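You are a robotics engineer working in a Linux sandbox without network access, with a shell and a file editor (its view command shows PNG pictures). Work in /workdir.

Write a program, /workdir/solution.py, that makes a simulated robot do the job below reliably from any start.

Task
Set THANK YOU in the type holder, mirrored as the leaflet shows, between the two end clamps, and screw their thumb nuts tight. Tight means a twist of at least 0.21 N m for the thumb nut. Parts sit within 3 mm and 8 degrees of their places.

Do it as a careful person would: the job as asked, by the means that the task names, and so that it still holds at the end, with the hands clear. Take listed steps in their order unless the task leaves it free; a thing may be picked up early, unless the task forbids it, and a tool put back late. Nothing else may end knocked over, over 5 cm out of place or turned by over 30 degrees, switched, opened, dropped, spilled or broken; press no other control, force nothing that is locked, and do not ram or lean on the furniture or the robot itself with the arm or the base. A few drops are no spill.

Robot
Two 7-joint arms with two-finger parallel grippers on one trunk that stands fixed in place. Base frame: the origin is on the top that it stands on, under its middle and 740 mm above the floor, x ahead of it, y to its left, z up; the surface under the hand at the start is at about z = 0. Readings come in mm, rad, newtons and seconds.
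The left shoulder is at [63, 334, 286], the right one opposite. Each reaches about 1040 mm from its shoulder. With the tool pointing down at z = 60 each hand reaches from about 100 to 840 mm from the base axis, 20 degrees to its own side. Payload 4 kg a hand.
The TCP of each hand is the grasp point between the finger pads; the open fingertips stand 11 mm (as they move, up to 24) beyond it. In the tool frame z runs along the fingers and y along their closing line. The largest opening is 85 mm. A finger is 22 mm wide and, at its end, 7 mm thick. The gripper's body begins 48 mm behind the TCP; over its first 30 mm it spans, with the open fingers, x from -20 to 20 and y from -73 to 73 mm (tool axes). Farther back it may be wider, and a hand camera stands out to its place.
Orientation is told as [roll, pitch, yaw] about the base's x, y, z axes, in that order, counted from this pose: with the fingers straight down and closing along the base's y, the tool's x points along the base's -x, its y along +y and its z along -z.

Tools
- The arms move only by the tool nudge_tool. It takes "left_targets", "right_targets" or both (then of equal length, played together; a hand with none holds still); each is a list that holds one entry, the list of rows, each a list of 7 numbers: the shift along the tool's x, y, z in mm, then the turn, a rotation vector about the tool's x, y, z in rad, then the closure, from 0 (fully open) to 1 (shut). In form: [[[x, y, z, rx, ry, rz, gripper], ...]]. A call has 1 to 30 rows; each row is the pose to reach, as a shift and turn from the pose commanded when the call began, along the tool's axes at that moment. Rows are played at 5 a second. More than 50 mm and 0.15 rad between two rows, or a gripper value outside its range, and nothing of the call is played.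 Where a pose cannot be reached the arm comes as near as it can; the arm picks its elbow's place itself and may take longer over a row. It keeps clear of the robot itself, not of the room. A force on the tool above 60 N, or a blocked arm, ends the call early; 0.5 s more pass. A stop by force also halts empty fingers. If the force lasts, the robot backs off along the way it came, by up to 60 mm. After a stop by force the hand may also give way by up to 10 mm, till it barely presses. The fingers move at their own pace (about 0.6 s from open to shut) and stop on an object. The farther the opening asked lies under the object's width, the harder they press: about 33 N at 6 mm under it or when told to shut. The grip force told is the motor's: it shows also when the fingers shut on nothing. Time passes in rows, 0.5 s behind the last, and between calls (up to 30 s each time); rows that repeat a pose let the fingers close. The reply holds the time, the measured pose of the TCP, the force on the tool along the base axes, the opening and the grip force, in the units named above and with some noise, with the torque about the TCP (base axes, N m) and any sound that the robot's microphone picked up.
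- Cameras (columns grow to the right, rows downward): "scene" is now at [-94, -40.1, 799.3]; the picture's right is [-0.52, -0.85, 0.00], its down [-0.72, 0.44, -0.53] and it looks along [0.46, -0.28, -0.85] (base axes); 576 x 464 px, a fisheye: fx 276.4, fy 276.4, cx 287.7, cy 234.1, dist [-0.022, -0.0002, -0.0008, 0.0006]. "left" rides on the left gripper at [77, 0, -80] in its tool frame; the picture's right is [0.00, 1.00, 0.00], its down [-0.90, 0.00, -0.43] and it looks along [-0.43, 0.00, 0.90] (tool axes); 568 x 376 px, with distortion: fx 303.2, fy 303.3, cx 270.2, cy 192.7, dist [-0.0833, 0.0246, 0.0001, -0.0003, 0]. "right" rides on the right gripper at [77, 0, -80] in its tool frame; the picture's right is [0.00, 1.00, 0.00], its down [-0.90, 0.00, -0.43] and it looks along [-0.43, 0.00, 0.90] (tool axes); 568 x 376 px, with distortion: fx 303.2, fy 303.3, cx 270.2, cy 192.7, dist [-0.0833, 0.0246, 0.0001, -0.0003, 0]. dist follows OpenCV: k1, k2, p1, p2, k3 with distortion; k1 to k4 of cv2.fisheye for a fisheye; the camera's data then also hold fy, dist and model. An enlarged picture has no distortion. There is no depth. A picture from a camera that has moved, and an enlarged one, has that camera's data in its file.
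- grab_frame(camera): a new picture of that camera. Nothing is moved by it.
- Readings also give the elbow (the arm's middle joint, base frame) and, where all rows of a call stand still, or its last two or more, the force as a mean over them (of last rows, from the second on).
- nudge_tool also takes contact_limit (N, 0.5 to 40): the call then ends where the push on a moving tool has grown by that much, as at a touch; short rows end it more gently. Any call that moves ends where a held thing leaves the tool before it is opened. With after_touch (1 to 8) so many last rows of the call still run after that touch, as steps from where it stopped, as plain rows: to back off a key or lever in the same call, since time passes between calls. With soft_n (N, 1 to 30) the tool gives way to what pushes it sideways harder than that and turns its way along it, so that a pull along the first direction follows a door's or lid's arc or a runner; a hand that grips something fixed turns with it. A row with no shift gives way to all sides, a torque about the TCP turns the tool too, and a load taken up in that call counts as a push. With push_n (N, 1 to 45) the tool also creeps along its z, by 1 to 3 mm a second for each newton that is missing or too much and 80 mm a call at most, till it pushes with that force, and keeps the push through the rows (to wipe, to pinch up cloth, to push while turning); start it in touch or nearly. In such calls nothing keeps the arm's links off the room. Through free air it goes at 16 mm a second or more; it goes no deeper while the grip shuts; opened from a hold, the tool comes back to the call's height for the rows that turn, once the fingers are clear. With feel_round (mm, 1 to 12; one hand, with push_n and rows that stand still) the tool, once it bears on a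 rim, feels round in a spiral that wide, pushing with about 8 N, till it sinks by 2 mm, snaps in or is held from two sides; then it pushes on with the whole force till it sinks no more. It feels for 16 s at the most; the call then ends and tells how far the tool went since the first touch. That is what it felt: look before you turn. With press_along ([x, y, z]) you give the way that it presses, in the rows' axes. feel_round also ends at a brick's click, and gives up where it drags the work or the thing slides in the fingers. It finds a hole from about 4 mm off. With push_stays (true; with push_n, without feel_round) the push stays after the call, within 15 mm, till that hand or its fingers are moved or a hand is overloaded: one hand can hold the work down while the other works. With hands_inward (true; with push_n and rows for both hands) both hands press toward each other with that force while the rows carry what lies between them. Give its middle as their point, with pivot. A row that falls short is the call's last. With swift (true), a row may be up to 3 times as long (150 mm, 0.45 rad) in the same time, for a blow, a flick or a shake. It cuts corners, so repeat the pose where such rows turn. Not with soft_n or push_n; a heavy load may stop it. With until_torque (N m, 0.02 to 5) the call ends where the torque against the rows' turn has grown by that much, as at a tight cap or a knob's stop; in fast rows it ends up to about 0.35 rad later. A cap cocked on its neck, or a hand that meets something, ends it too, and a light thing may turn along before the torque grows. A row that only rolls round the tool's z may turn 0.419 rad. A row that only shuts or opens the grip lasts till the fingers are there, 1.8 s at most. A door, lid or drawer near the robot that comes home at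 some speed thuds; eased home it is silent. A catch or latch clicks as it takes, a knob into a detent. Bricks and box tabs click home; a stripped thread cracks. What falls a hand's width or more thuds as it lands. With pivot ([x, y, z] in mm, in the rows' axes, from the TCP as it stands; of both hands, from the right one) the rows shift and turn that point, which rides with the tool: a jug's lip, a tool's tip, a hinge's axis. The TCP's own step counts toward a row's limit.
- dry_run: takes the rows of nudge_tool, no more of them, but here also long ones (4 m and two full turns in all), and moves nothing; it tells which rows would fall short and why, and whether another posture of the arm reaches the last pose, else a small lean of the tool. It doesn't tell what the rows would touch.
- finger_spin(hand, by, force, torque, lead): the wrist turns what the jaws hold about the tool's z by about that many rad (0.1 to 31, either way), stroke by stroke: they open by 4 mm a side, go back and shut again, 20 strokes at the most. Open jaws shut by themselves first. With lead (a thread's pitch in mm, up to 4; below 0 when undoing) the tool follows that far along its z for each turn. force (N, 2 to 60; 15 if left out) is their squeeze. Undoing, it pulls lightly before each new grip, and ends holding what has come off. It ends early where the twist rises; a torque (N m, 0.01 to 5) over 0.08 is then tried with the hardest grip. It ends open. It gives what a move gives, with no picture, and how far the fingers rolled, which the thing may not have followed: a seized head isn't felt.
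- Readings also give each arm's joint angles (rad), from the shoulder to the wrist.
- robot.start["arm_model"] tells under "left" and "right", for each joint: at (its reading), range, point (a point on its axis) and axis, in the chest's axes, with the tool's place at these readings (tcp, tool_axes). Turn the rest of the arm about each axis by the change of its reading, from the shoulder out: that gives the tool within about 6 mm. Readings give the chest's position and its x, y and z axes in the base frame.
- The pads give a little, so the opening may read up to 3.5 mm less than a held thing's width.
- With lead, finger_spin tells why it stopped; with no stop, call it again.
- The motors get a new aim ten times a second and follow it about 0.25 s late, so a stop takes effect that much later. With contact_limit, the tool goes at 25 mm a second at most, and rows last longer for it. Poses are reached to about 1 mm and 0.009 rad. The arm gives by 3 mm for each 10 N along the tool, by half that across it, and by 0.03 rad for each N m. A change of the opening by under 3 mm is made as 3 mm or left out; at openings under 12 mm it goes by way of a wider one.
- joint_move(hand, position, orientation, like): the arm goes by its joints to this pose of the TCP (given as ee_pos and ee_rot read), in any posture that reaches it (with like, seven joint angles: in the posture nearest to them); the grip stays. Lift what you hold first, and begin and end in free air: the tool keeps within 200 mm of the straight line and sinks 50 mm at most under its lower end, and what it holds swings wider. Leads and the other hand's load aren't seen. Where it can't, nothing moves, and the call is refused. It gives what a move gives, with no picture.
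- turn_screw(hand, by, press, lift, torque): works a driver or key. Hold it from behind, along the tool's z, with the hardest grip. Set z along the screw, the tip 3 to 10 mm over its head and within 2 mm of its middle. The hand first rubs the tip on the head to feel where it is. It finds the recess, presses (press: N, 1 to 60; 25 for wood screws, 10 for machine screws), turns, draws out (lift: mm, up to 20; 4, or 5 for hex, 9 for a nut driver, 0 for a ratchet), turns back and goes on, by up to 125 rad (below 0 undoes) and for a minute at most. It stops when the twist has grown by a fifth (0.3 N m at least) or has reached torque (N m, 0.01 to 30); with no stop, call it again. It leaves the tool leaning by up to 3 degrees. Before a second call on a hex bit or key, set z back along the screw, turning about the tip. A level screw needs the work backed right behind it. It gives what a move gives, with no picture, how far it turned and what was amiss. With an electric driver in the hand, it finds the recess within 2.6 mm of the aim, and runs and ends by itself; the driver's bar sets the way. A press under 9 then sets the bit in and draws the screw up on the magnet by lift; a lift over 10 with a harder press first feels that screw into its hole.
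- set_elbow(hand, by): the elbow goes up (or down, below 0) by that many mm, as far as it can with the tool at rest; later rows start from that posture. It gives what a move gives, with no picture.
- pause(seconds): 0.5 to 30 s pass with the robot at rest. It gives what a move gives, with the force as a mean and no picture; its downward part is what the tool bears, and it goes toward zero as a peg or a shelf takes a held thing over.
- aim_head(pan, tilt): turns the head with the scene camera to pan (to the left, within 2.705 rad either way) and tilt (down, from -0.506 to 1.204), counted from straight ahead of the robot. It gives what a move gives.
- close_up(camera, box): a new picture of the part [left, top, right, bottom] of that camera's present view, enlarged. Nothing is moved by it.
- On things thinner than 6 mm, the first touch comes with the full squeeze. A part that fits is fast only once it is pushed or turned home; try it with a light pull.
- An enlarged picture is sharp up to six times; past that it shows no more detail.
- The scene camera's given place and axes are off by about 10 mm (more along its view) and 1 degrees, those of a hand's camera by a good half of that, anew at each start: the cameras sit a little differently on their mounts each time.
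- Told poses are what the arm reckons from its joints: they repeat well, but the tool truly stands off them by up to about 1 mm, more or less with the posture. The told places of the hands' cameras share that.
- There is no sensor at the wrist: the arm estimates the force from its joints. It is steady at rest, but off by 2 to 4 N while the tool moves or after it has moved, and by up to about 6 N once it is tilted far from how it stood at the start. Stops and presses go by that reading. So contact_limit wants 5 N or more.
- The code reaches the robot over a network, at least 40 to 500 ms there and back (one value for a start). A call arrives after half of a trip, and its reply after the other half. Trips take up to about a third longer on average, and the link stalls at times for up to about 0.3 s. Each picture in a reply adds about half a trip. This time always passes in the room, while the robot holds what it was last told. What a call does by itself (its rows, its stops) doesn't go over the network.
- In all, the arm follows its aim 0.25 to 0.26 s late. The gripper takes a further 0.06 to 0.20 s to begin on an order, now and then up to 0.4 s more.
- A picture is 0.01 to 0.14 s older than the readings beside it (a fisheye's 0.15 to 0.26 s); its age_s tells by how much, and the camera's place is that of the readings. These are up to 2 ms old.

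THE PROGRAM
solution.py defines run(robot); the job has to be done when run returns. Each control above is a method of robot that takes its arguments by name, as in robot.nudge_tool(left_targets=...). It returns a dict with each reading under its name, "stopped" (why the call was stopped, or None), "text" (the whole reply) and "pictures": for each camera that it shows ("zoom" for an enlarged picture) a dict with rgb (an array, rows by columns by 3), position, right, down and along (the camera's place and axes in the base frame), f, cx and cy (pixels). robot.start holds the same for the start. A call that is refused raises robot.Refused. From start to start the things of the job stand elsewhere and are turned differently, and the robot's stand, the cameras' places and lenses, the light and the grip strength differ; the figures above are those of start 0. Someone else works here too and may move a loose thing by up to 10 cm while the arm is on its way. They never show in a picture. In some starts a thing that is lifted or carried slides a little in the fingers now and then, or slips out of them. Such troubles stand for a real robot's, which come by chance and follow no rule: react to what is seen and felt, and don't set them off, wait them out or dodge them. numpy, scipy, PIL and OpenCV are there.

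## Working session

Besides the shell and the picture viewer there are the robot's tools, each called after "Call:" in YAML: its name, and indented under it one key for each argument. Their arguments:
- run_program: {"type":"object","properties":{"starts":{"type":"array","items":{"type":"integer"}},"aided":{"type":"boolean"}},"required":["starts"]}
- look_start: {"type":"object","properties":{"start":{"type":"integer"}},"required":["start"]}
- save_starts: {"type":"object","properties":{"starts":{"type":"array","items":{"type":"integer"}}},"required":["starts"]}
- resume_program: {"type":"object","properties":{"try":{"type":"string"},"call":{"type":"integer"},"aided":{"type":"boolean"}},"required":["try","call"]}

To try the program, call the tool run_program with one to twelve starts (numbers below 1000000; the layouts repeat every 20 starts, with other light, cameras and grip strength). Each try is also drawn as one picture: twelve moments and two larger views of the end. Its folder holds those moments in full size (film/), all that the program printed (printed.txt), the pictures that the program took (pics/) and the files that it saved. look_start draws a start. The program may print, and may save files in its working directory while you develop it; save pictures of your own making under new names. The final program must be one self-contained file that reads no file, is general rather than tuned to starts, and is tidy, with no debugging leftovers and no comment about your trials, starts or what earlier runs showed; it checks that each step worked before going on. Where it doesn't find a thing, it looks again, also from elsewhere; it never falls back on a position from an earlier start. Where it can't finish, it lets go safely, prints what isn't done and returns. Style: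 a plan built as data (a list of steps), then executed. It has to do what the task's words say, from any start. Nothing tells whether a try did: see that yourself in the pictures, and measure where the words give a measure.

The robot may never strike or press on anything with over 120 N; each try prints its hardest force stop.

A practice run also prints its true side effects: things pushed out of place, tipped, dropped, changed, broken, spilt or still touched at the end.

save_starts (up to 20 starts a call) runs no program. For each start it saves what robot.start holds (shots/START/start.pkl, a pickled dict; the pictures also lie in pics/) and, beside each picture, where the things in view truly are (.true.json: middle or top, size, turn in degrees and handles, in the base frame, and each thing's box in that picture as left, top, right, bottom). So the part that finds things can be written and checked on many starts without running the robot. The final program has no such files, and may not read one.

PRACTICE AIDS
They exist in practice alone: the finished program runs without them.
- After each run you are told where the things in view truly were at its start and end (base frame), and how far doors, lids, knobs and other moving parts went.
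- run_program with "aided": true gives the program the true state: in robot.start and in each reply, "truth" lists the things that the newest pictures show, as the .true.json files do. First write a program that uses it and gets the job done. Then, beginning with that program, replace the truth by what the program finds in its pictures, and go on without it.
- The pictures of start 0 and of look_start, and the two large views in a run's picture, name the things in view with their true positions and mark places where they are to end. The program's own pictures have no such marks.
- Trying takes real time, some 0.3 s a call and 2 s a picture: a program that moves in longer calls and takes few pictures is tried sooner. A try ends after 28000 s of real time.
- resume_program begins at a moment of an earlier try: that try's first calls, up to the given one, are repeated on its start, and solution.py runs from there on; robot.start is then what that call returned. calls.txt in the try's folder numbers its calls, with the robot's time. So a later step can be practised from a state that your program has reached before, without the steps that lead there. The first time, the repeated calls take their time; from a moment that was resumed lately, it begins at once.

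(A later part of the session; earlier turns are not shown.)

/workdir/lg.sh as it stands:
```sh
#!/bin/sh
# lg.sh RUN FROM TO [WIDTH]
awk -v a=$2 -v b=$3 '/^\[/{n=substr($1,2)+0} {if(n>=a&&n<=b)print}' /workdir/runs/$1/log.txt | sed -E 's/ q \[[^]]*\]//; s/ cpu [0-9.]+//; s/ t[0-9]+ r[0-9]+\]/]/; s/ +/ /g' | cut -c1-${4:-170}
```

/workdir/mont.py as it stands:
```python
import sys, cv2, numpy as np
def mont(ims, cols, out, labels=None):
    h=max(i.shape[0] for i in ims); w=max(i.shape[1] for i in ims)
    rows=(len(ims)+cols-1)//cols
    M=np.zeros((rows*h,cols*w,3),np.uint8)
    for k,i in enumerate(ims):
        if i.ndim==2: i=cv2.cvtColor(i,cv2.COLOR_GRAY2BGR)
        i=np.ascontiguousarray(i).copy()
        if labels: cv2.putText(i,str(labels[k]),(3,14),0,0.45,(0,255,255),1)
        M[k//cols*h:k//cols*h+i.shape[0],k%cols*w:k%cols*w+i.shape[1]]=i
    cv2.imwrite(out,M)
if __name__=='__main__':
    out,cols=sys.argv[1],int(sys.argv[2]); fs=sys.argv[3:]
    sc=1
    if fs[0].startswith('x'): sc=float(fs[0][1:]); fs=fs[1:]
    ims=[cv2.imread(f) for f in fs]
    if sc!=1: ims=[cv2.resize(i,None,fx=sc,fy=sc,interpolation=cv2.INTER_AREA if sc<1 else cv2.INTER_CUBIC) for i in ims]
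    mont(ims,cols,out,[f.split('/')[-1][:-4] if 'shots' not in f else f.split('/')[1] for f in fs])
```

View /workdir/runs/027_start112/film.png

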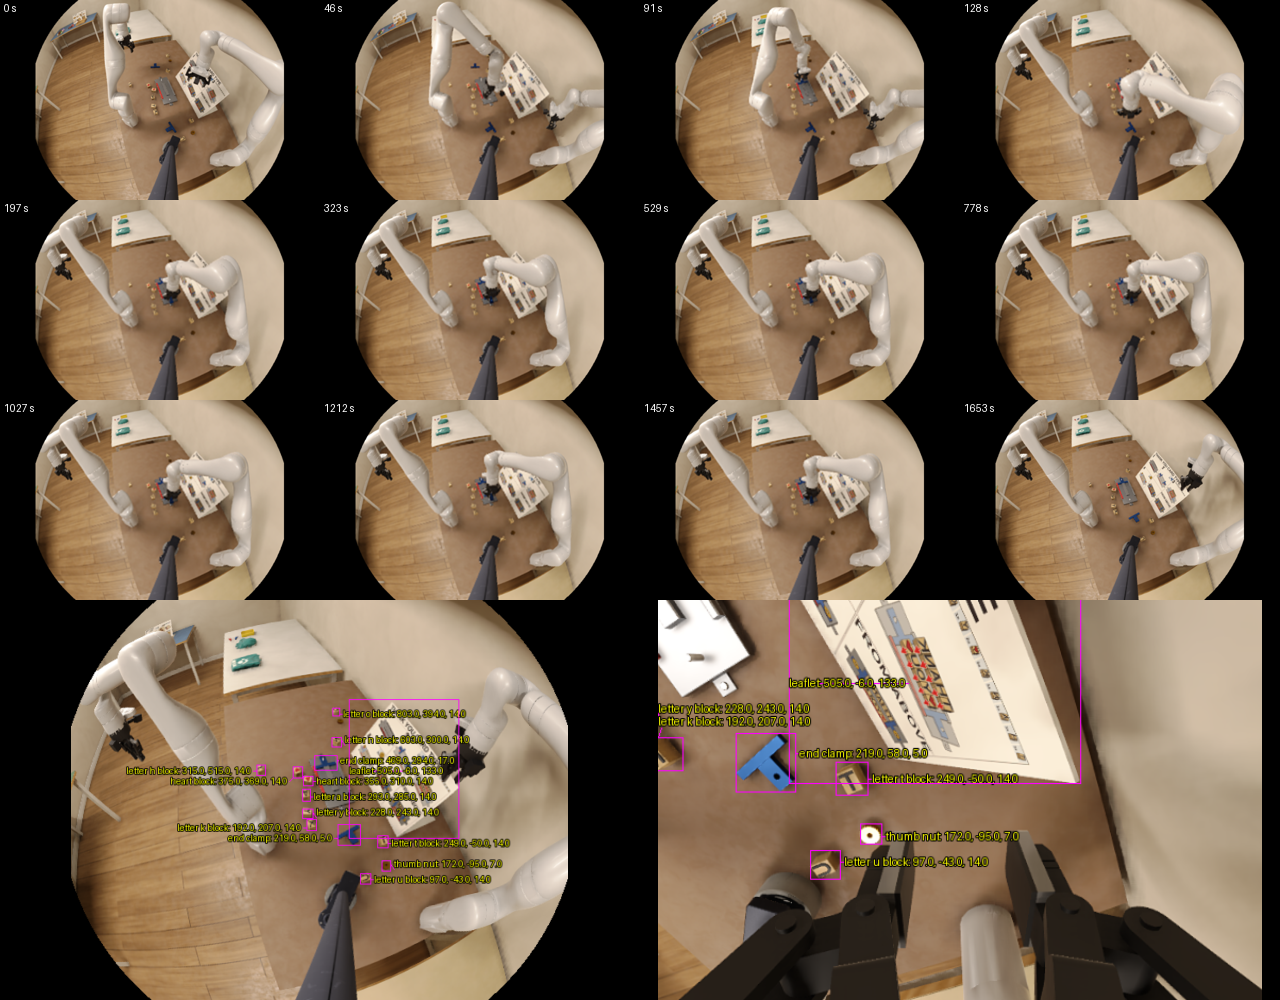

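```bash
cd /workdir; ./lg.sh 027_start112 0 84 200 | grep -v "nudge\|set_e\|blobs"; sed -n '/^HOLDER_FIT/p;/^HAND_MOUNT/p;/^FREE_ON/p' src/*.py; sed -n '/^def trace/,/^def find_holder/p' src/b_vision.py | head -150
```

```text
[2] fit share 0.98 n 104 d [ -4.57 2.17 -10.73 -1.56 0.06 -0.24] at [400.67 233.98 -10.73 -2.35]
[8] find_leaflet [105. 142. 0. 0.05] 0.77
[8] find_wall [ 0. 392. 0. 0.] 0.32
[11] fit share 1.00 n 104 d [-4.08 1.74 -8.56 -0. -0.1 0.15] at [391.36 238.05 -8.56 -2.35]
[11] calibrate mount [-0.1 3.05 -7.1 -0.12 -0. 0.02] holder [ 391.59 237.83 -0. -134.54] err 0.05
[11] calibrate mount [ -8.4 5.13 -20.21 0.16 0.09 -0.48] holder [ 391.59 237.83 -0. -134.54] err 0.10
[11] find_leaflet [ 95. 146. 0. 0.05] 0.70
[11] find_wall [ 0. 404. 0. 0.02] 0.32
[14] fit share 0.49 n 80 d [-0.03 21.28 -7.22 0.02 0.04 -0.01] at [406.78 222.92 -7.22 -2.35]
[17] fit share 0.11 n 24 d [-0.12 14.55 17.57 0.08 -0.18 -0.09] at [402.04 227.71 17.57 -2.35]
[20] fit share 0.03 n 4 d [-5.46 0.01 -0.87 0.02 0.04 -0.07] at [395.43 241.72 -0.87 -2.35]
[25] fit share 0.63 n 81 d [ 0.07 8.32 -8.05 -0.23 -0.1 0.04] at [397.47 231.95 -8.05 -2.35]
[28] fit share 0.70 n 110 d [ 8.33 9.05 -9.68 0.05 0.52 -0.25] at [392.19 225.55 -9.68 -2.35]
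[31] fit share 0.99 n 128 d [ 9.91 8.38 -7.2 -0.08 -0.04 0.02] at [390.61 224.89 -7.21 -2.35]
[31] calibrate mount [-4.27 3.6 -7.49 -0.26 -0.43 0.48] holder [ 397.32 222.21 -0. -135.13] err 0.12
[31] calibrate mount [-4.35 3.58 -7.61 -0.27 -0.41 0.47] holder [ 397.34 222.22 -0. -135.12] err 0.14
[31] calibrate mount [ -4.32 5.28 -18.36 0.12 0.8 -0.12] holder [ 397.34 222.22 -0. -135.12] err 0.09
[31] find_leaflet [ 95. 146. 0. 0.05] 0.70
[31] find_wall [ -0. 400. -0. 0.02] 0.33
[36] fit share 1.00 n 152 d [-14.44 -0.11 5.89 -0.53 -0.24 -0.42] at [407.49 232.49 5.9 -2.37]
[39] fit share 0.70 n 91 d [-13.31 0.13 6.17 0.17 -0.11 -0.43] at [406.87 231.52 6.17 -2.37]
[42] fit share 0.47 n 75 d [-13.93 2.23 5.83 -0.06 -0.1 -0.3 ] at [408.78 230.48 5.83 -2.36]
[48] fit share 0.52 n 67 d [ 0.14 1.79 7.48 0.42 0.71 -0.57] at [398.5 220.85 7.48 -2.37]
[51] fit share 0.51 n 83 d [-11.26 -0.8 5.84 0.5 0.07 -0.51] at [404.75 230.73 5.84 -2.37]
[54] fit share 1.00 n 128 d [-10.86 2.15 6.48 0.2 -0.18 -0.4 ] at [406.55 228.37 6.48 -2.37]
[54] calibrate mount [-2.87 -1.37 6.37 -0.04 0.74 -0.36] holder [ 406.85 230.54 0.01 -134.9 ] err 0.09
[54] calibrate mount [-2.87 -1.38 6.3 -0.04 0.74 -0.36] holder [ 406.87 230.58 0.01 -134.9 ] err 0.09
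[54] calibrate mount [ -3.3 0.19 -13.74 0.4 0.57 -0.33] holder [ 406.87 230.58 0.01 -134.9 ] err 0.07
[54] find_leaflet [ 95. 146. 0. 0.05] 0.71
[54] find_wall [ -0. 404. 0. 0.02] 0.30
[54] notice heart[374, 367, 144] H[314, 511, -45] clamp[623, 439, 27] | H clamp heart unseen 345
[54] notice O[801, 390, -54] N[602, 297, -9] nut[747, 338, -135] | H N O clamp heart nut unseen 345
[54] notice heart[355, 308, -162] A[293, 282, 135] Y[228, 240, -162] K[192, 204, -45] | A H K N O Y clamp heart heart nut unseen 345
[54] notice nut[746, 338, -135] clamp[607, 405, -81] | A H K N O Y clamp heart heart nut unseen 345
[54] notice nut[171, -98, -135] T[249, -53, -45] U[98, -46, 45] clamp[121, 67, 144] | A H K N O T U Y clamp clamp heart heart nut nut unseen 345
[54] notice U[97, -45, 45] | A H K N O T U Y clamp clamp heart heart nut nut unseen 345
[54] notice heart[357, 310, -162] heart[375, 369, 144] A[295, 284, 135] | A H K N O T U Y clamp clamp heart heart nut nut unseen 345
[54] notice N[602, 299, -9] Y[231, 241, -162] H[317, 512, -45] A[294, 283, 135] | A H K N O T U Y clamp clamp heart heart nut nut unseen 345
[54] fit share 0.49 n 39 d [ 2.24 -1.37 -0. 0.01 -0. -1.5 ] at [581.71 -19.88 0.2 -2.38]
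[54] notice heart[364, 318, -162] T[258, -40, -45] clamp[130, 83, 144] | A H K N O T U Y clamp clamp heart heart nut nut unseen 345
[54] plan hang the clamp at x -100, y 0: left final pick [607.37 404.94 25.78 1.73 0. ] put [477.48 301.46 38. 3.93 -0. ]
[57] notice clamp[630, 443, 27] | A H K N O T U Y clamp clamp heart heart nut nut unseen 332
[57] EXAMINE clamp [607.35 404.92 4.65]
[60] notice N[604, 301, -9] clamp[631, 444, 27] nut[746, 341, -135] | A H K N O T U Y clamp clamp heart heart nut nut unseen 314
[63] notice clamp[626, 444, 27] N[603, 302, -9] | A H K N O T U Y clamp clamp heart heart nut nut unseen 301
[63] plan hang the clamp at x -100, y 0: left final pick [626.39 443.87 25.72 0.47 0. ] put [477.48 301.46 38. 0.79 0. ]
[67] notice clamp[627, 446, 27] nut[747, 343, -135] | A H K N O T U Y clamp clamp heart heart nut nut unseen 300
[67] fit share 1.00 n 120 d [ 0.6 -1.05 -0.07 0.01 -0.02 2.19] at [628.08 445.3 -0.48 0.51]
[73] fit share 1.00 n 120 d [ 0.26 -0.56 -0.44 0.18 -0.01 -0.04] at [477.52 301.65 66.13 0.79]
[74] lower ((0, 27.5), (0, -1.0)) -> -0.3 part [ 0.43 0.3 -0.34 0.47 0.03 0.17]
[77] fit share 0.89 n 120 d [-0.02 0.25 -0.03 0.02 0.03 0.17] at [477.26 301.6 11.84 0.79]
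Done: hang the clamp at x -100, y 0.
[77] plan hang the clamp at x 100, y 0: right final pick [130.48 83.44 25.94 5.65 -0. ] put [326.47 151.65 38.09 7.07 -0. ]
[80] notice U[86, -33, 45] clamp[108, 79, 144] | A H N O T U Y clamp heart heart nut nut unseen 283
[80] EXAMINE clamp [130.49 83.43 4.82]
[83] notice Y[216, 249, -162] clamp[108, 79, 144] K[180, 213, -36] | A H K N O T U Y clamp heart heart nut nut unseen 275
HOLDER_FIT = ([15, 15, 8, 0.02, 0.02, 0.03], (15, 5, 2))
HAND_MOUNT, SCENE_MOUNT = [8, 8, 8, 0.015, 0.015, 0.015], [10, 10, 15, 0.02, 0.02, 0.02]
FREE_ON_TABLE = [30, 30, 0.05, 0.001, 0.001, 0.05]
def trace(view, edges, place, reach):
    """Looks across each edge point for its step in colour.

    Returns rows of x, y, normal and height of the point, and the ray to the step in the camera's frame.
    """
    xy, normal, weights, height = edges[:, :2], edges[:, 2:4], edges[:, 6:], seen_height(view, edges, place)
    points, across = np.c_[xy, np.nan_to_num(height)], np.c_[normal, np.zeros(len(xy))]
    offsets = np.linspace(-1.3, 1.3, 41) * reach
    spacing = offsets[1] - offsets[0]
    pixel = norm(view.eye - place[:3, 3]) / view.picture["f"]
    blur = max(spacing, 0.6 * pixel)
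    profiles = view.colours(apply(place, points[:, None] + offsets[:, None] * across[:, None]))
    slopes = -gaussian_filter1d(profiles, blur / spacing, axis=1, order=1, mode="nearest") * blur / spacing
    steps = np.where(weights.any(1, keepdims=True), (slopes * weights[:, None]).sum(-1), norm(slopes, axis=-1))
    steps = np.nan_to_num(steps)
    peaks = (steps[:, 1:-1] > steps[:, :-2]) & (steps[:, 1:-1] >= steps[:, 2:])
    best = 1 + (peaks * steps[:, 1:-1] * np.exp(-(offsets[1:-1] / reach) ** 2)).argmax(1)
    before, peak, after = (steps[np.arange(len(best)), best + k] for k in (-1, 0, 1))
    found = (peak > 2) & (peak > before) & (peak >= after) & np.isfinite(height)
    shift = offsets[best] + spacing * (after - before) / np.maximum(2 * (2 * peak - before - after), 1e-6)
    rays = apply(inv(view.camera) @ place, points + shift[:, None] * across)
    return np.c_[xy, normal, height, rays][found]


def misfit(traced, camera, place):
    """How far outside its edge each traced ray meets the thing."""
    local = inv(place) @ camera
    eye, rays = local[:3, 3], traced[:, 5:] @ local[:3, :3].T
    hits = eye[:2] + rays[:, :2] * ((traced[:, 4] - eye[2]) / rays[:, 2])[:, None]
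    return ((hits - traced[:, :2]) * traced[:, 2:4]).sum(1)


def solve(misfits, start, spread, noise):
    """Robust least squares for values that lie about spread from zero, and a swelling of the outline."""
    spread = np.r_[spread, 0.3]

    def residuals(scaled):
        values = scaled * spread
        errors = (misfits(values[:-1]) - values[-1]) / noise
        return np.r_[np.sign(errors) * np.sqrt(np.log1p(errors ** 2)), scaled]

    return least_squares(residuals, np.r_[start, 0] / spread, method="lm", max_nfev=400).x[:-1] * spread[:-1]


def fit(view, edges, guess, spread, reaches, turn=0.0):
    """Lays the edges on the picture.  Returns their frame, the share that agrees, and the traced rows.

    The spread tells how far the guess may be off, along and about its axes turned by turn.
    """
    centre = frame(z=np.nanmean(edges[:, 4]), yaw=turn)
    pixel = norm(view.eye - guess[:3, 3]) / view.picture["f"]

    def place(values):
        return guess @ centre @ twist(values) @ inv(centre)

    values = np.zeros(6)
    for reach in reaches:
        traced = trace(view, edges, place(values), reach)
        values = solve(lambda v: misfit(traced, view.camera, place(v)), values, spread, reach / 4)
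    agree = np.abs(misfit(traced, view.camera, place(values))) < max(0.5, 0.8 * pixel)
    return place(values), agree.sum() / np.isfinite(seen_height(view, edges, place(values))).sum(), traced


def log_ratio(rgb, above, below):
    return np.log((rgb[..., above] + 8) / (rgb[..., below] + 8))


def glare(rgb):
    return np.clip((rgb[..., 0] - 215) / 30, 0, 1.3)


def brassiness(rgb):
    """Brass is a deep yellow, unless it mirrors a lamp."""
    return np.minimum(log_ratio(rgb, 1, 2) + glare(rgb), 1.4)


def evidence(view, material, known=()):
    """A picture that is 1 where a material shows, -1 where it does not, and 0 where that tells nothing."""
    red, green, blue = np.moveaxis(view.tints, -1, 0)
    yellow = green - blue
    if material == "wood":
        level = np.minimum(yellow + np.clip(green / 2 - 0.09, -0.14, 0.14), 0.6 - yellow) / 0.06
    elif material == "brass":
        level = np.maximum((yellow - 0.6) / 0.15, np.minimum(glare(view.rgb) - 1, 0))
    else:
        level = (blue - red - 0.7) / 0.2
    picture = np.clip(level, -1, 1).astype(np.float32)
    for part in known:
        if part.shape.material == material:
            cv2.fillConvexPoly(picture, cv2.convexHull(view.pixels(part.corners(1.5)).astype(np.int32)), 0)
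    return picture


def cover(view, picture, skin, places):
    """For each frame, the evidence summed over what shows of the skin, and the solid angle of that."""
    turns = places[:, :3, :3].transpose(0, 2, 1)
    points = skin[:, :3] @ turns + places[:, None, :3, 3]
    rays = view.eye - points
    angles = np.maximum(0, (skin[:, 3:] @ turns * rays).sum(-1)) / norm(rays, axis=-1) ** 3
    return (angles * view.sample(picture, points, 0)).sum(1), angles.sum(1)


def agreement(view, part):
    """From 1 where all of the part's outline is filled with its material, to -1 where none is."""
    found, whole = cover(view, evidence(view, part.shape.material), part.shape.skin, part.place[None])
    return found[0] / whole[0]


def blobs(view, base, material, known):
    """Points over the table at which the material shows outside the known parts, the plainest first."""
    points = apply(base, grid(np.arange(-660, 661, 3), np.arange(-370, 371, 3), 14))
    shows = np.maximum(view.sample(evidence(view, material, known), points, 0), 0)
    share = cv2.blur(shows, (7, 7)) - 1.5 * cv2.blur(shows, (35, 35))
    peaks = (share > 0.3) & (share == cv2.dilate(share, np.ones((5, 5))))
    return points[peaks][np.argsort(-share[peaks])]


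def fill(views, pictures, shape, point, level, sides, tilting):
    """The frame near a point in which a shape covers the most evidence, with that sum and its share.

    Trial frames on the given sides of the shape climb by random steps; the poorer ones drop out.
    """
    dice = np.random.default_rng(0)
    skin = dice.permutation(shape.skin - (0, 0, shape.height / 2, 0, 0, 0))
    places = np.array([frame(*point, yaw) @ rigid((0, 0, 0), side) for side in sides for yaw in (0, pi / 6, pi / 3)])
    for count, brood, spots, sizes in ((72, 5, 300, (10, 3)), (24, 8, 500, (4, 1)), (6, 16, len(skin), (2, 0.3))):
        places = np.resize(places, (count, 4, 4))
        for size in np.geomspace(*sizes, 20):
            steps = dice.normal(0, size, (count * brood, 6)) * dice.integers(0, 2, (count * brood, 6))
            steps[::brood] = 0
            turns = Rotation.from_rotvec(steps[:, 3:] * (tilting, tilting, 1) / 25).as_matrix()
            trials = np.repeat(places, brood, axis=0)
            trials[:, :3, :3] = turns @ trials[:, :3, :3]
            trials[:, :3, 3] += steps[:, :3]
            trials[:, 2, 3] = np.maximum(trials[:, 2, 3], level - (trials[:, 2, :3] @ skin[:, :3].T).min(1))
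            found, whole = np.sum([cover(*pair, skin[:spots], trials) for pair in zip(views, pictures)], axis=0)
            best = np.arange(count) * brood + found.reshape(count, brood).argmax(1)
            best = best[np.argsort(-found[best])]
            places = trials[best]
    return places[0] @ frame(z=-shape.height / 2), found[best[0]], found[best[0]] / whole[best[0]]


def locate(views, kind, point, known, level):
    """The part near a point that best fills the outlines in several views, and the share that it fills.

    It counts as lying flat unless it plainly leans.  If so, one of the lines for gripping it is levelled.
    A flat nut is taken to be upright, as only a close view tells which way up it is.
    """
    shape = SHAPES[kind]
    pictures = [evidence(view, shape.material, known) for view in views]
```

```bash
cd /workdir; cat src/z_debug.py; cat pv.py; grep -h "calib" runs/027_*/log.txt | grep -v "n 1 " | cut -c1-200 | head -70
```

```text
# ================================================================ debug wrapper (not part of the final file)
import time as _time, pickle as _pickle, traceback as _tb
np.set_printoptions(suppress=True, linewidth=220, precision=2)
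_T0 = _time.time(); _run = run; _S = {'n': 0, 't': 0, 'pics': []}
import builtins as _b
_F = []
def _out(*a):
    if not _F: _F.append(open('log.txt', 'w'))
    _b.print(*a, file=_F[0], flush=True)
def _log(*a): _out(f"[{_S['n']} t{_S['t']:.0f} r{_time.time()-_T0:.0f}]", *a)
def print(*a):
    _out(*a)
    if not str(a[0]).startswith(('Done', 'Not done', 'Setback: test')): _b.print(_S['n'], str(a[0])[:100])
_LIMIT = 2500; _NOSPIN = False; _DROP = 0
class _Abort(BaseException): pass
class _Spy:
    def __init__(s, r): s._r = r; s.start = r.start; s.Refused = r.Refused
    def __getattr__(s, name):
        f = getattr(s._r, name)
        def g(**k):
            if _S['t'] > _LIMIT or _S.get('stop'): raise _Abort()
            t = _time.time(); r = f(**k); _S['n'] += 1; _S['t'] = r.get('t', _S['t']); dt = round(_time.time() - t, 1)
            h = k.get('hand') or ('left' if 'left_targets' in k else 'right')
            if name in ('grab_frame', 'close_up'):
                _S['pics'].append((_S['n'], list(r['pictures'].values())[0], k['camera'], r.get('truth')))
            elif name == 'dry_run':
                if 'fall short' in r['text']: _log('dry', r['text'])
            elif f'{h}_ee_pos' in r:
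                rows = k.get(f'{h}_targets', [[]])[0]
                extra = [l for l in r['text'].split('\n') if not l.startswith(('t:', 'left_', 'right_', 'chest', 'head pan', 'left joints allow', 'right joints allow'))]
                _log(name[:5], h[0], len(rows), {a: b for a, b in k.items() if a not in ('hand', 'like', 'position', 'orientation') and 'targets' not in a} or '', r[f'{h}_ee_pos'], r[f'{h}_ee_rot'], 'F', r[f'{h}_force'], 'w', r[f'{h}_width'], 'q', np.array(r[f'{h}_joint angles']), dt, extra or '')
                if 'left the tool' in r['text']:
                    _b.print(_S['n'], 'SLIP', h, r[f'{h}_ee_pos'])
            return r
        return g
def _wrap(owner, name, show):
    f = getattr(owner, name) if not isinstance(owner, dict) else owner[name]
    def g(*a, **k):
        t = _time.process_time(); r = f(*a, **k)
        try:
            m = show(r, *a, **k)
            if m is not None: _log(name, m, f'cpu {_time.process_time()-t:.1f}')
        except Exception: _tb.print_exc()
        return r
    if isinstance(owner, dict): owner[name] = g
    else: setattr(owner, name, g)
def _p(m): return pose_of(m)[:4]
_wrap(globals(), 'fit', lambda r, view, edges, guess, spread, *a: f"share {r[1]:.2f} n {len(r[2])} d {untwist(inv(guess) @ r[0])*[1,1,1,57.3,57.3,57.3]} at {_p(r[0])}")
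_wrap(globals(), 'calibrate', lambda r, *a: f"mount {untwist(r[0])*[1,1,1,57.3,57.3,57.3]} holder {_p(r[1])*[1,1,1,57.3]} err {r[2]:.2f}")
_wrap(globals(), 'find_leaflet', lambda r, v, h: f"{_p(inv(h) @ r[0])} {r[1]:.2f}")
_wrap(globals(), 'find_wall', lambda r, v, h: f"{_p(inv(h) @ r[0])} {r[1]:.2f}")
_seen = set()
def _notice(r, room, view, base, screens=None):
    new = [p for p in room.loose if id(p) not in _seen]; _seen.update(map(id, new)); _keep.extend(new)
    return ' '.join(f"{p.kind}{np.round(_p(p.place)[[0,1,3]]*[1,1,57.3]).astype(int).tolist()}" for p in new) + ' | ' + ' '.join(sorted(p.kind for p in room.loose)) + f' unseen {room.unseen.sum()}'
_keep = []
_wrap(Room, 'notice', _notice)
_wrap(Room, 'plan', lambda r, room, step: f"{step}: " + (f"{r[0].arm.name} {'final' if r[2] else 'RELOC'} pick {r[0].pose(r[0].part.place)} put {r[0].pose(r[1])}" if r else 'NONE'))
_wrap(Job, 'lower', lambda r, job, goal, *o: f"{o} -> {r:.1f}" + (f" part {untwist(inv(goal) @ job.hold.arm.hand @ inv(job.hold.grip))*[1,1,1,57.3,57.3,57.3]}"))
_wrap(Job, '__init__', lambda r, job, robot: _S.update(job=job))
_wrap(globals(), 'locate', lambda r, views, kind, point, *a: f"{kind} {len(views)} views seed {point} -> {r[0].middle} z-axis {r[0].place[:3,2]} x-axis {r[0].place[:3,0]} filled {r[1]:.2f} truth {_near(r[0].middle)}")
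_wrap(globals(), 'blobs', lambda r, *a: f"{len(r)} {np.round(r[:5,:2]).tolist()}")
def _near(p):
    T = _S['pics'][-1][3]; T = T['things'] if isinstance(T, dict) else T
    if not T: return None
    t = min(T, key=lambda t: norm(np.array(t['centre']) - p)); return t['name'], t['centre'], t['yaw'], t.get('tilt')
_search = Job.search
def _search2(job, kind, count):
    _log('SEARCH', kind, count)
    return _search(job, kind, count)
Job.search = _search2
_examine = Job.examine
def _examine2(job, kind, point):
    _log('EXAMINE', kind, point); _S['exams'] = _S.get('exams', 0) + 1
    if _S['exams'] > 16: raise _Abort()
    return _examine(job, kind, point)
Job.examine = _examine2
if _NOSPIN:
    _sighting = Job.sighting
    Arm.spin = lambda arm, *a: True
    Job.sighting = lambda job, view, kind, goal: _sighting(job, view, kind, goal @ frame(z=7.5 * (kind == 'nut')))
if _DROP:
    PLAN = PLAN[:5] + PLAN[-2:]
    _follow = Job.follow
    def _follow2(job, arm, path):
        if 'dice' not in _S: _S['dice'] = np.random.default_rng(int(abs(job.robot.start['left_ee_pos'][0]) * 10)); _S['dropped'] = set()
        key = len(job.room.placed)
        if job.hold and job.hold.arm is arm and key not in _S['dropped'] and len(path) > 2:
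            _S['dropped'].add(key)
            if _S['dice'].random() < _DROP:
                k = int(_S['dice'].integers(max(2, len(path) // 2), len(path) + 1)); c = max(0, k - 5)
                if c: _follow(job, arm, path[:c])
                rows = arm.rows(path[c:k])
                for row in rows[-3:]: row[6] = 0.4
                arm.nudge(rows); arm.set_opening(0)
                _b.print(_S['n'], 'TESTDROP', job.hold.part.kind, apply(inv(job.room.holder), arm.pose[:3]).round()); _log('TESTDROP')
                raise Setback('test')
        return _follow(job, arm, path)
    Job.follow = _follow2
def run(robot):
    try: _run(_Spy(robot))
    except _Abort: _log('ABORTED')
    except Exception: _tb.print_exc()
    finally:
        j = _S.get('job'); _pickle.dump((_S['pics'], {**{a.name: (a.mount, a.holder) for a in j.arms}, 'scene': (j.scene_mount, j.room.holder)}), open('pics.pkl', 'wb')); _log('end'); _b.print('end', _S['n'], _S['t'])
"""pv.py COLS RUN:n,n,n RUN:n ... -> tmp/m.png"""
import sys,pickle; sys.path.insert(0,'/workdir')
import numpy as np, cv2
from mont import mont
ims=[];lab=[]
for a in sys.argv[2:]:
    run,ns=a.split(':'); P=pickle.load(open(f'/workdir/runs/{run}/pics.pkl','rb')); P=P[0] if isinstance(P,tuple) else P
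    for n in ns.split(','):
        p=min(P,key=lambda p:abs(p[0]-int(n))); im=p[1]['rgb'][...,::-1]
        if im.shape[1]>600: im=cv2.resize(im,None,fx=568/im.shape[1],fy=568/im.shape[1],interpolation=cv2.INTER_AREA)
        ims.append(im[:376]); lab.append(f'{run} {p[0]}')
mont(ims,int(sys.argv[1]),'/workdir/tmp/m.png',lab)
[11 t7 r19] calibrate mount [-0.1   3.05 -7.1  -0.12 -0.    0.02] holder [ 391.59  237.83   -0.   -134.54] err 0.05 cpu 0.0
[11 t7 r19] calibrate mount [ -8.4    5.13 -20.21   0.16   0.09  -0.48] holder [ 391.59  237.83   -0.   -134.54] err 0.10 cpu 0.0
[31 t26 r47] calibrate mount [-4.27  3.6  -7.49 -0.26 -0.43  0.48] holder [ 397.32  222.21   -0.   -135.13] err 0.12 cpu 0.1
[31 t26 r47] calibrate mount [-4.35  3.58 -7.61 -0.27 -0.41  0.47] holder [ 397.34  222.22   -0.   -135.12] err 0.14 cpu 0.0
[31 t26 r47] calibrate mount [ -4.32   5.28 -18.36   0.12   0.8   -0.12] holder [ 397.34  222.22   -0.   -135.12] err 0.09 cpu 0.0
[54 t53 r87] calibrate mount [-2.87 -1.37  6.37 -0.04  0.74 -0.36] holder [ 406.85  230.54    0.01 -134.9 ] err 0.09 cpu 0.1
[54 t53 r87] calibrate mount [-2.87 -1.38  6.3  -0.04  0.74 -0.36] holder [ 406.87  230.58    0.01 -134.9 ] err 0.09 cpu 0.1
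[54 t53 r87] calibrate mount [ -3.3    0.19 -13.74   0.4    0.57  -0.33] holder [ 406.87  230.58    0.01 -134.9 ] err 0.07 cpu 0.0
[11 t18 r31] calibrate mount [ 0.03  0.71 -1.8  -0.15 -0.1  -0.06] holder [ 409.44 -235.05   -0.    -44.38] err 0.05 cpu 0.0
[11 t18 r31] calibrate mount [-2.59 -4.68 -6.58 -0.69 -0.92 -0.12] holder [ 409.44 -235.05   -0.    -44.38] err 0.07 cpu 0.0
[33 t43 r66] calibrate mount [ 5.96  3.38  0.26 -0.22 -0.36  0.53] holder [ 406.31 -230.88    0.    -45.06] err 0.08 cpu 0.1
[33 t43 r66] calibrate mount [ 5.95  3.38  0.28 -0.22 -0.36  0.53] holder [ 406.31 -230.88    0.    -45.06] err 0.08 cpu 0.1
[33 t43 r66] calibrate mount [-4.71 -5.15 -6.41 -0.67 -0.87  0.59] holder [ 406.31 -230.88    0.    -45.06] err 0.07 cpu 0.0
[56 t66 r107] calibrate mount [-5.75 -3.47  2.55 -0.24 -0.18  0.23] holder [ 405.35 -230.55   -0.    -44.98] err 0.14 cpu 0.1
[56 t66 r107] calibrate mount [-5.75 -3.48  2.55 -0.24 -0.18  0.23] holder [ 405.35 -230.55   -0.    -44.99] err 0.14 cpu 0.1
[56 t66 r107] calibrate mount [-4.55 -4.44 -7.8  -0.67 -0.92  0.56] holder [ 405.35 -230.55   -0.    -44.99] err 0.07 cpu 0.0
[11 t7 r20] calibrate mount [ 0.16 -0.82  1.76  0.15 -0.36 -0.19] holder [ 401.03 -229.02    0.    -45.6 ] err 0.11 cpu 0.0
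[11 t7 r20] calibrate mount [ 4.61 -4.35  0.74 -0.    0.34 -0.37] holder [ 401.03 -229.02    0.    -45.6 ] err 0.04 cpu 0.0
[32 t26 r48] calibrate mount [ 2.8   2.17  4.69  0.02 -0.43 -0.81] holder [ 406.06 -229.46    0.    -44.98] err 0.10 cpu 0.1
[32 t26 r49] calibrate mount [ 2.8   2.2   4.71  0.02 -0.43 -0.81] holder [ 406.03 -229.44    0.    -44.97] err 0.09 cpu 0.1
[32 t26 r49] calibrate mount [ 5.19 -4.98  2.    0.24  0.2  -0.91] holder [ 406.03 -229.44    0.    -44.97] err 0.04 cpu 0.0
[57 t59 r97] calibrate mount [-1.52 -0.06  2.26 -0.44 -0.19 -0.42] holder [ 405.85 -230.61    0.    -44.92] err 0.11 cpu 0.1
[57 t59 r98] calibrate mount [-1.54 -0.05  2.18 -0.42 -0.19 -0.41] holder [ 405.78 -230.58    0.    -44.92] err 0.10 cpu 0.1
[57 t59 r98] calibrate mount [ 5.83 -4.99  1.62  0.26  0.23 -0.96] holder [ 405.78 -230.58    0.    -44.92] err 0.04 cpu 0.0
[11 t16 r30] calibrate mount [ 0.09 -0.52  1.26  0.16 -0.06 -0.04] holder [192.9  -95.68   0.   -45.26] err 0.05 cpu 0.0
[11 t16 r30] calibrate mount [  3.77   2.35 -13.58  -0.68   0.16   0.4 ] holder [192.9  -95.68   0.   -45.26] err 0.06 cpu 0.0
[33 t37 r66] calibrate mount [ 4.72 -2.14  1.34  0.04  0.35  0.14] holder [192.16 -87.21   0.   -45.19] err 0.20 cpu 0.1
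[33 t37 r66] calibrate mount [ 4.71 -2.12  1.34  0.04  0.35  0.15] holder [192.17 -87.23   0.   -45.2 ] err 0.20 cpu 0.1
[33 t37 r66] calibrate mount [  1.07   2.61 -13.5   -0.64  -0.2    0.47] holder [192.17 -87.23   0.   -45.2 ] err 0.05 cpu 0.0
[57 t64 r104] calibrate mount [ 4.1   3.52  4.39 -0.05 -0.49 -0.19] holder [193.64 -89.57  -0.   -45.  ] err 0.11 cpu 0.1
[57 t64 r105] calibrate mount [ 4.1   3.54  4.4  -0.04 -0.49 -0.18] holder [193.68 -89.6   -0.   -45.  ] err 0.11 cpu 0.1
[57 t64 r105] calibrate mount [  2.39   1.88 -13.35  -0.65  -0.16   0.28] holder [193.68 -89.6   -0.   -45.  ] err 0.06 cpu 0.0
[9 t5 r22] calibrate mount [ 0.01 -0.68  1.34 -0.09  0.1   0.04] holder [ 330.05 -160.09    0.    -45.15] err 0.04 cpu 0.0
[9 t5 r22] calibrate mount [ 12.19   5.52 -13.66  -0.34   0.1    0.18] holder [ 330.05 -160.09    0.    -45.15] err 0.10 cpu 0.0
[29 t23 r56] calibrate mount [-1.84  1.83  3.79 -0.23  0.25 -0.01] holder [ 333.95 -159.84   -0.    -45.01] err 0.14 cpu 0.1
[29 t23 r56] calibrate mount [-1.84  1.84  3.74 -0.23  0.25 -0.01] holder [ 333.95 -159.84   -0.    -45.01] err 0.14 cpu 0.1
[29 t23 r56] calibrate mount [  9.99   4.34 -12.19  -0.27   0.02   0.09] holder [ 333.95 -159.84   -0.    -45.01] err 0.09 cpu 0.0
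[53 t54 r97] calibrate mount [-4.11 -1.98 -1.88  0.48  0.41  0.02] holder [ 335.12 -160.18   -0.    -44.96] err 0.21 cpu 0.1
[53 t54 r97] calibrate mount [-4.1  -1.98 -1.85  0.47  0.41  0.02] holder [ 335.13 -160.18   -0.    -44.97] err 0.21 cpu 0.1
[53 t54 r97] calibrate mount [  9.52   3.87 -11.87  -0.23   0.01   0.06] holder [ 335.13 -160.18   -0.    -44.97] err 0.08 cpu 0.0
[11 t9 r20] calibrate mount [-0.06  2.23 -4.84  0.18  0.17  0.07] holder [ 341.13 -165.94   -0.    -45.05] err 0.05 cpu 0.0
[11 t9 r20] calibrate mount [-1.92 -9.51 -4.3   1.15  0.12  0.34] holder [ 341.13 -165.94   -0.    -45.05] err 0.07 cpu 0.0
[31 t30 r50] calibrate mount [ 3.41 -3.77 -8.81  0.12  0.36  0.05] holder [ 335.16 -160.75   -0.    -44.98] err 0.23 cpu 0.1
[31 t30 r51] calibrate mount [ 3.41 -3.76 -8.79  0.12  0.36  0.04] holder [ 335.18 -160.75    0.    -44.98] err 0.22 cpu 0.1
[31 t30 r51] calibrate mount [-2.13 -6.72 -7.91  0.97 -0.07  0.32] holder [ 335.18 -160.75    0.    -44.98] err 0.07 cpu 0.0
[56 t65 r101] calibrate mount [-7.09  1.1  -2.71  0.15  0.77 -0.45] holder [ 335.23 -159.22    0.    -44.96] err 0.19 cpu 0.1
[56 t65 r102] calibrate mount [-7.1   1.09 -2.69  0.15  0.77 -0.45] holder [ 335.24 -159.23    0.    -44.97] err 0.18 cpu 0.1
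[56 t65 r102] calibrate mount [-2.51 -6.66 -7.95  0.95 -0.14  0.34] holder [ 335.24 -159.23    0.    -44.97] err 0.07 cpu 0.0
[12 t10 r25] calibrate mount [-0.12  0.54 -1.04  0.19  0.31  0.16] holder [ 272.49 -199.12   -0.    -89.9 ] err 0.06 cpu 0.0
[12 t10 r25] calibrate mount [-3.99  5.29 -9.11 -0.07  0.25  0.91] holder [ 272.49 -199.12   -0.    -89.9 ] err 0.12 cpu 0.0
[38 t41 r73] calibrate mount [-1.85  2.15 -1.15  0.3   0.3   0.17] holder [ 274.63 -200.4     0.    -90.  ] err 0.16 cpu 0.1
[38 t41 r73] calibrate mount [-1.85  2.14 -1.28  0.33  0.3   0.18] holder [ 274.59 -200.24    0.    -89.98] err 0.14 cpu 0.1
[38 t41 r73] calibrate mount [-4.09  4.72 -7.98  0.02  0.31  0.93] holder [ 274.59 -200.24    0.    -89.98] err 0.12 cpu 0.0
[66 t78 r125] calibrate mount [ 5.03  1.89  3.26  0.25  0.1  -0.6 ] holder [ 273.41 -199.58   -0.    -89.88] err 0.34 cpu 0.1
[66 t78 r125] calibrate mount [ 4.97  1.82  3.62  0.25  0.12 -0.63] holder [ 273.46 -199.61   -0.    -89.86] err 0.28 cpu 0.1
[66 t78 r125] calibrate mount [-4.    5.08 -8.58 -0.04  0.26  0.84] holder [ 273.46 -199.61   -0.    -89.86] err 0.12 cpu 0.0
[12 t15 r27] calibrate mount [ 0.02  2.9  -7.   -0.35  0.08  0.05] holder [322.09 249.85  -0.   -89.72] err 0.06 cpu 0.0
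[12 t15 r27] calibrate mount [ -6.22   3.02 -28.74   0.33  -0.61   0.01] holder [322.09 249.85  -0.   -89.72] err 0.12 cpu 0.0
[36 t55 r71] calibrate mount [ 1.82  3.32 -6.24 -0.48 -0.13  0.25] holder [324.15 250.34  -0.   -90.  ] err 0.11 cpu 0.1
[36 t55 r71] calibrate mount [ 1.81  3.32 -6.26 -0.48 -0.12  0.25] holder [324.15 250.34  -0.   -90.  ] err 0.10 cpu 0.1
[36 t55 r71] calibrate mount [ -6.52   2.58 -27.48   0.39  -0.52   0.24] holder [324.15 250.34  -0.   -90.  ] err 0.11 cpu 0.0
[64 t101 r125] calibrate mount [-0.21  2.23 -2.26 -0.65 -0.12  0.33] holder [323.54 249.4   -0.   -89.97] err 0.11 cpu 0.1
[64 t101 r126] calibrate mount [-0.2   2.23 -2.3  -0.65 -0.12  0.34] holder [323.54 249.43  -0.   -89.96] err 0.10 cpu 0.1
[64 t101 r126] calibrate mount [ -6.47   2.74 -28.01   0.36  -0.5    0.16] holder [323.54 249.43  -0.   -89.96] err 0.11 cpu 0.0
[14 t17 r30] calibrate mount [ -0.07   5.89 -12.92  -0.01   0.12   0.06] holder [267.62 -87.28  -0.   -45.15] err 0.06 cpu 0.0
[14 t17 r30] calibrate mount [  2.54   6.06 -10.88  -1.33   0.13  -0.18] holder [267.62 -87.28  -0.   -45.15] err 0.07 cpu 0.0
[34 t41 r65] calibrate mount [ -3.     5.43 -15.52   0.4    0.21  -0.17] holder [263.93 -89.41  -0.   -44.94] err 0.13 cpu 0.1
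[34 t41 r65] calibrate mount [ -3.01   5.42 -15.49   0.4    0.21  -0.17] holder [263.93 -89.4   -0.   -44.93] err 0.12 cpu 0.1
[34 t41 r65] calibrate mount [  4.98   7.41 -12.82  -1.32   0.25  -0.43] holder [263.93 -89.4   -0.   -44.93] err 0.09 cpu 0.0
[59 t81 r116] calibrate mount [-2.13  2.14 -0.18  0.35 -0.89 -0.22] holder [265.05 -89.46  -0.   -45.01] err 0.07 cpu 0.1
```

```bash
cd /workdir; ./lg.sh 027_start112 9 54 130 | grep "nudge\|fit\|joint"; python3 pv.py 3 027_start112:36,39,42,48,51,54; sed -n '/^def calibrate/,/^def [a-z_]*(/p' src/b_vision.py; grep -n "HOLDER_EDGES" -A8 src/a_head.py src/b_vision.py | head -40; sed -n '/^class View/,/^def /p' src/b_vision.py | head -30
```

```text
[10] nudge r 6 [276.9, 232.7, 330.0] [0.0, 0.0, 0.0] F [-0.8, 1.3, -1.9] w 85.2 1.9 
[11] fit share 1.00 n 104 d [-4.08 1.74 -8.56 -0. -0.1 0.15] at [391.36 238.05 -8.56 -2.35]
[13] nudge r 17 [406.1, 239.4, 220.0] [0.0, 0.0, -2.351] F [-1.2, -0.2, 0.6] w 85.2 3.6 
[14] fit share 0.49 n 80 d [-0.03 21.28 -7.22 0.02 0.04 -0.01] at [406.78 222.92 -7.22 -2.35]
[16] nudge r 3 [418.7, 241.0, 110.0] [0.0, 0.0, -2.347] F [0.0, 0.5, -0.2] w 85.2 1.8 
[17] fit share 0.11 n 24 d [-0.12 14.55 17.57 0.08 -0.18 -0.09] at [402.04 227.71 17.57 -2.35]
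[19] nudge r 3 [321.1, 166.2, 110.8] [0.0, 0.005, -2.347] F [-0.7, 0.4, 0.0] w 85.2 1.2 
[20] fit share 0.03 n 4 d [-5.46 0.01 -0.87 0.02 0.04 -0.07] at [395.43 241.72 -0.87 -2.35]
[22] nudge r 20 [321.8, 165.8, 110.3] [0.0, 0.005, 0.384] F [0.2, 0.5, -0.9] w 85.2 3.6 
[24] nudge r 3 [321.6, 166.8, 109.7] [0.0, 0.003, 0.794] F [-0.9, 0.2, -1.1] w 85.2 1.0 
[25] fit share 0.63 n 81 d [ 0.07 8.32 -8.05 -0.23 -0.1 0.04] at [397.47 231.95 -8.05 -2.35]
[27] nudge r 3 [419.2, 241.2, 109.2] [0.0, 0.007, 0.793] F [-0.7, -1.6, 0.2] w 85.2 1.2 
[28] fit share 0.70 n 110 d [ 8.33 9.05 -9.68 0.05 0.52 -0.25] at [392.19 225.55 -9.68 -2.35]
[30] nudge r 3 [355.8, 202.2, 218.9] [0.0, 0.004, 0.791] F [-0.7, 0.4, -0.2] w 85.2 1.4 
[31] fit share 0.99 n 128 d [ 9.91 8.38 -7.2 -0.08 -0.04 0.02] at [390.61 224.89 -7.21 -2.35]
[33] nudge r 18 [300.9, -284.2, 134.8] [0.004, -0.003, -1.454] F [-0.5, 1.0, -1.7] w 85.2 4.8 
[35] nudge l 17 [431.8, 257.2, 220.2] [0.002, 0.002, -2.358] F [-0.3, 0.4, 0.3] w 85.2 3.3 
[36] fit share 1.00 n 152 d [-14.44 -0.11 5.89 -0.53 -0.24 -0.42] at [407.49 232.49 5.9 -2.37]
[38] nudge l 3 [467.3, 293.3, 109.8] [-0.004, -0.004, -2.358] F [-0.6, 0.2, 1.4] w 85.2 0.9 
[39] fit share 0.70 n 91 d [-13.31 0.13 6.17 0.17 -0.11 -0.43] at [406.87 231.52 6.17 -2.37]
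[41] nudge l 5 [325.9, 152.0, 110.4] [0.0, 0.002, -2.358] F [0.6, -1.4, 1.0] w 85.2 1.4 
[42] fit share 0.47 n 75 d [-13.93 2.23 5.83 -0.06 -0.1 -0.3 ] at [408.78 230.48 5.83 -2.36]
[44] nudge l 20 [326.9, 152.1, 110.2] [-0.002, 0.0, 1.192] F [0.0, -0.9, 1.1] w 85.2 3.1 
[47] nudge l 3 [326.4, 152.1, 109.5] [-0.002, 0.003, 0.78] F [-1.7, -2.5, -0.1] w 85.2 1.0 
[48] fit share 0.52 n 67 d [ 0.14 1.79 7.48 0.42 0.71 -0.57] at [398.5 220.85 7.48 -2.37]
[50] nudge l 5 [468.2, 293.2, 109.9] [-0.002, 0.005, 0.783] F [0.2, -1.5, 1.4] w 85.2 1.4 
[51] fit share 0.51 n 83 d [-11.26 -0.8 5.84 0.5 0.07 -0.51] at [404.75 230.73 5.84 -2.37]
[53] nudge l 5 [361.6, 186.4, 220.0] [-0.001, 0.0, 0.782] F [0.2, -0.8, 1.4] w 85.2 2.2 
[54] fit share 1.00 n 128 d [-10.86 2.15 6.48 0.2 -0.18 -0.4 ] at [406.55 228.37 6.48 -2.37]
[54] fit share 0.49 n 39 d [ 2.24 -1.37 -0. 0.01 -0. -1.5 ] at [581.71 -19.88 0.2 -2.38]
def calibrate(views, traces, holder, mount_spread, holder_spread):
    """The camera's mount and the holder's frame that agree best with the holder's traced edges."""
    def misfits(values):
        mount, place = twist(values[:6]), holder @ twist(values[6:])
        return np.concatenate([misfit(traced, view.told @ mount, place) / norm(view.eye - holder[:3, 3]) * 200
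                               for view, traced in zip(views, traces)])

    values = np.zeros(12)
    for noise in (10, 2, 0.4):
        values = solve(misfits, values, np.r_[mount_spread, holder_spread], noise)
    return twist(values[:6]), holder @ twist(values[6:]), np.median(np.abs(misfits(values)))


src/a_head.py:249:HOLDER_EDGES = np.vstack([
src/a_head.py-250-    edge_points(PLATE_CORNERS, 11.6, np.nan, GREY, 3),
src/a_head.py-251-    edge_points([[(-77, -55.1), (77, -55.1)], [(77, -44.75), (-77, -44.75)]], 20.5, np.nan, RED, 3),
src/a_head.py-252-    edge_points([[(77.8, -53.4), (77.8, -46.2)], [(-77.8, -46.2), (-77.8, -53.4)]], RAIL_TOP, np.nan, RED),
src/a_head.py-253-])
src/a_head.py-254-
src/a_head.py-255-
src/a_head.py-256-@dataclass(eq=False)
src/a_head.py-257-class Part:
class View:
    """A picture with its camera; the mount takes the told frame of the camera to the true one."""

    def __init__(self, picture, mount):
        axes = np.array([picture[name] for name in ("right", "down", "along")], float).T
        self.told = rigid(picture["position"], Rotation.from_matrix(axes).as_matrix())
        self.camera = self.told @ mount
        self.picture = picture
        self.rgb = np.asarray(picture["rgb"], np.float32)

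    @property
    def eye(self):
        return self.camera[:3, 3]

    @cached_property
    def tints(self):
        """The log of each pixel's colour against that of the brown table round about."""
        coarse = self.rgb[::8, ::8].copy()
        brownness = log_ratio(coarse, 0, 2)
        brown = brownness >= min(0.2, brownness.max())
        coarse[~brown] = np.median(coarse[brown], axis=0)
        table = cv2.resize(cv2.medianBlur(coarse.astype(np.uint8), 25), self.rgb.shape[1::-1])
        return np.log((self.rgb + 8) / (table + np.float32(8)))

    def pixels(self, points):
        lens, local = self.picture, apply(inv(self.camera), points)
        across = np.maximum(norm(local[..., :2], axis=-1), 1e-9)
        angle = np.arctan2(across, local[..., 2])
        if lens.get("model") == "fisheye":
            radius = angle * np.polyval([*lens["dist"][3::-1], 1], angle ** 2)
```

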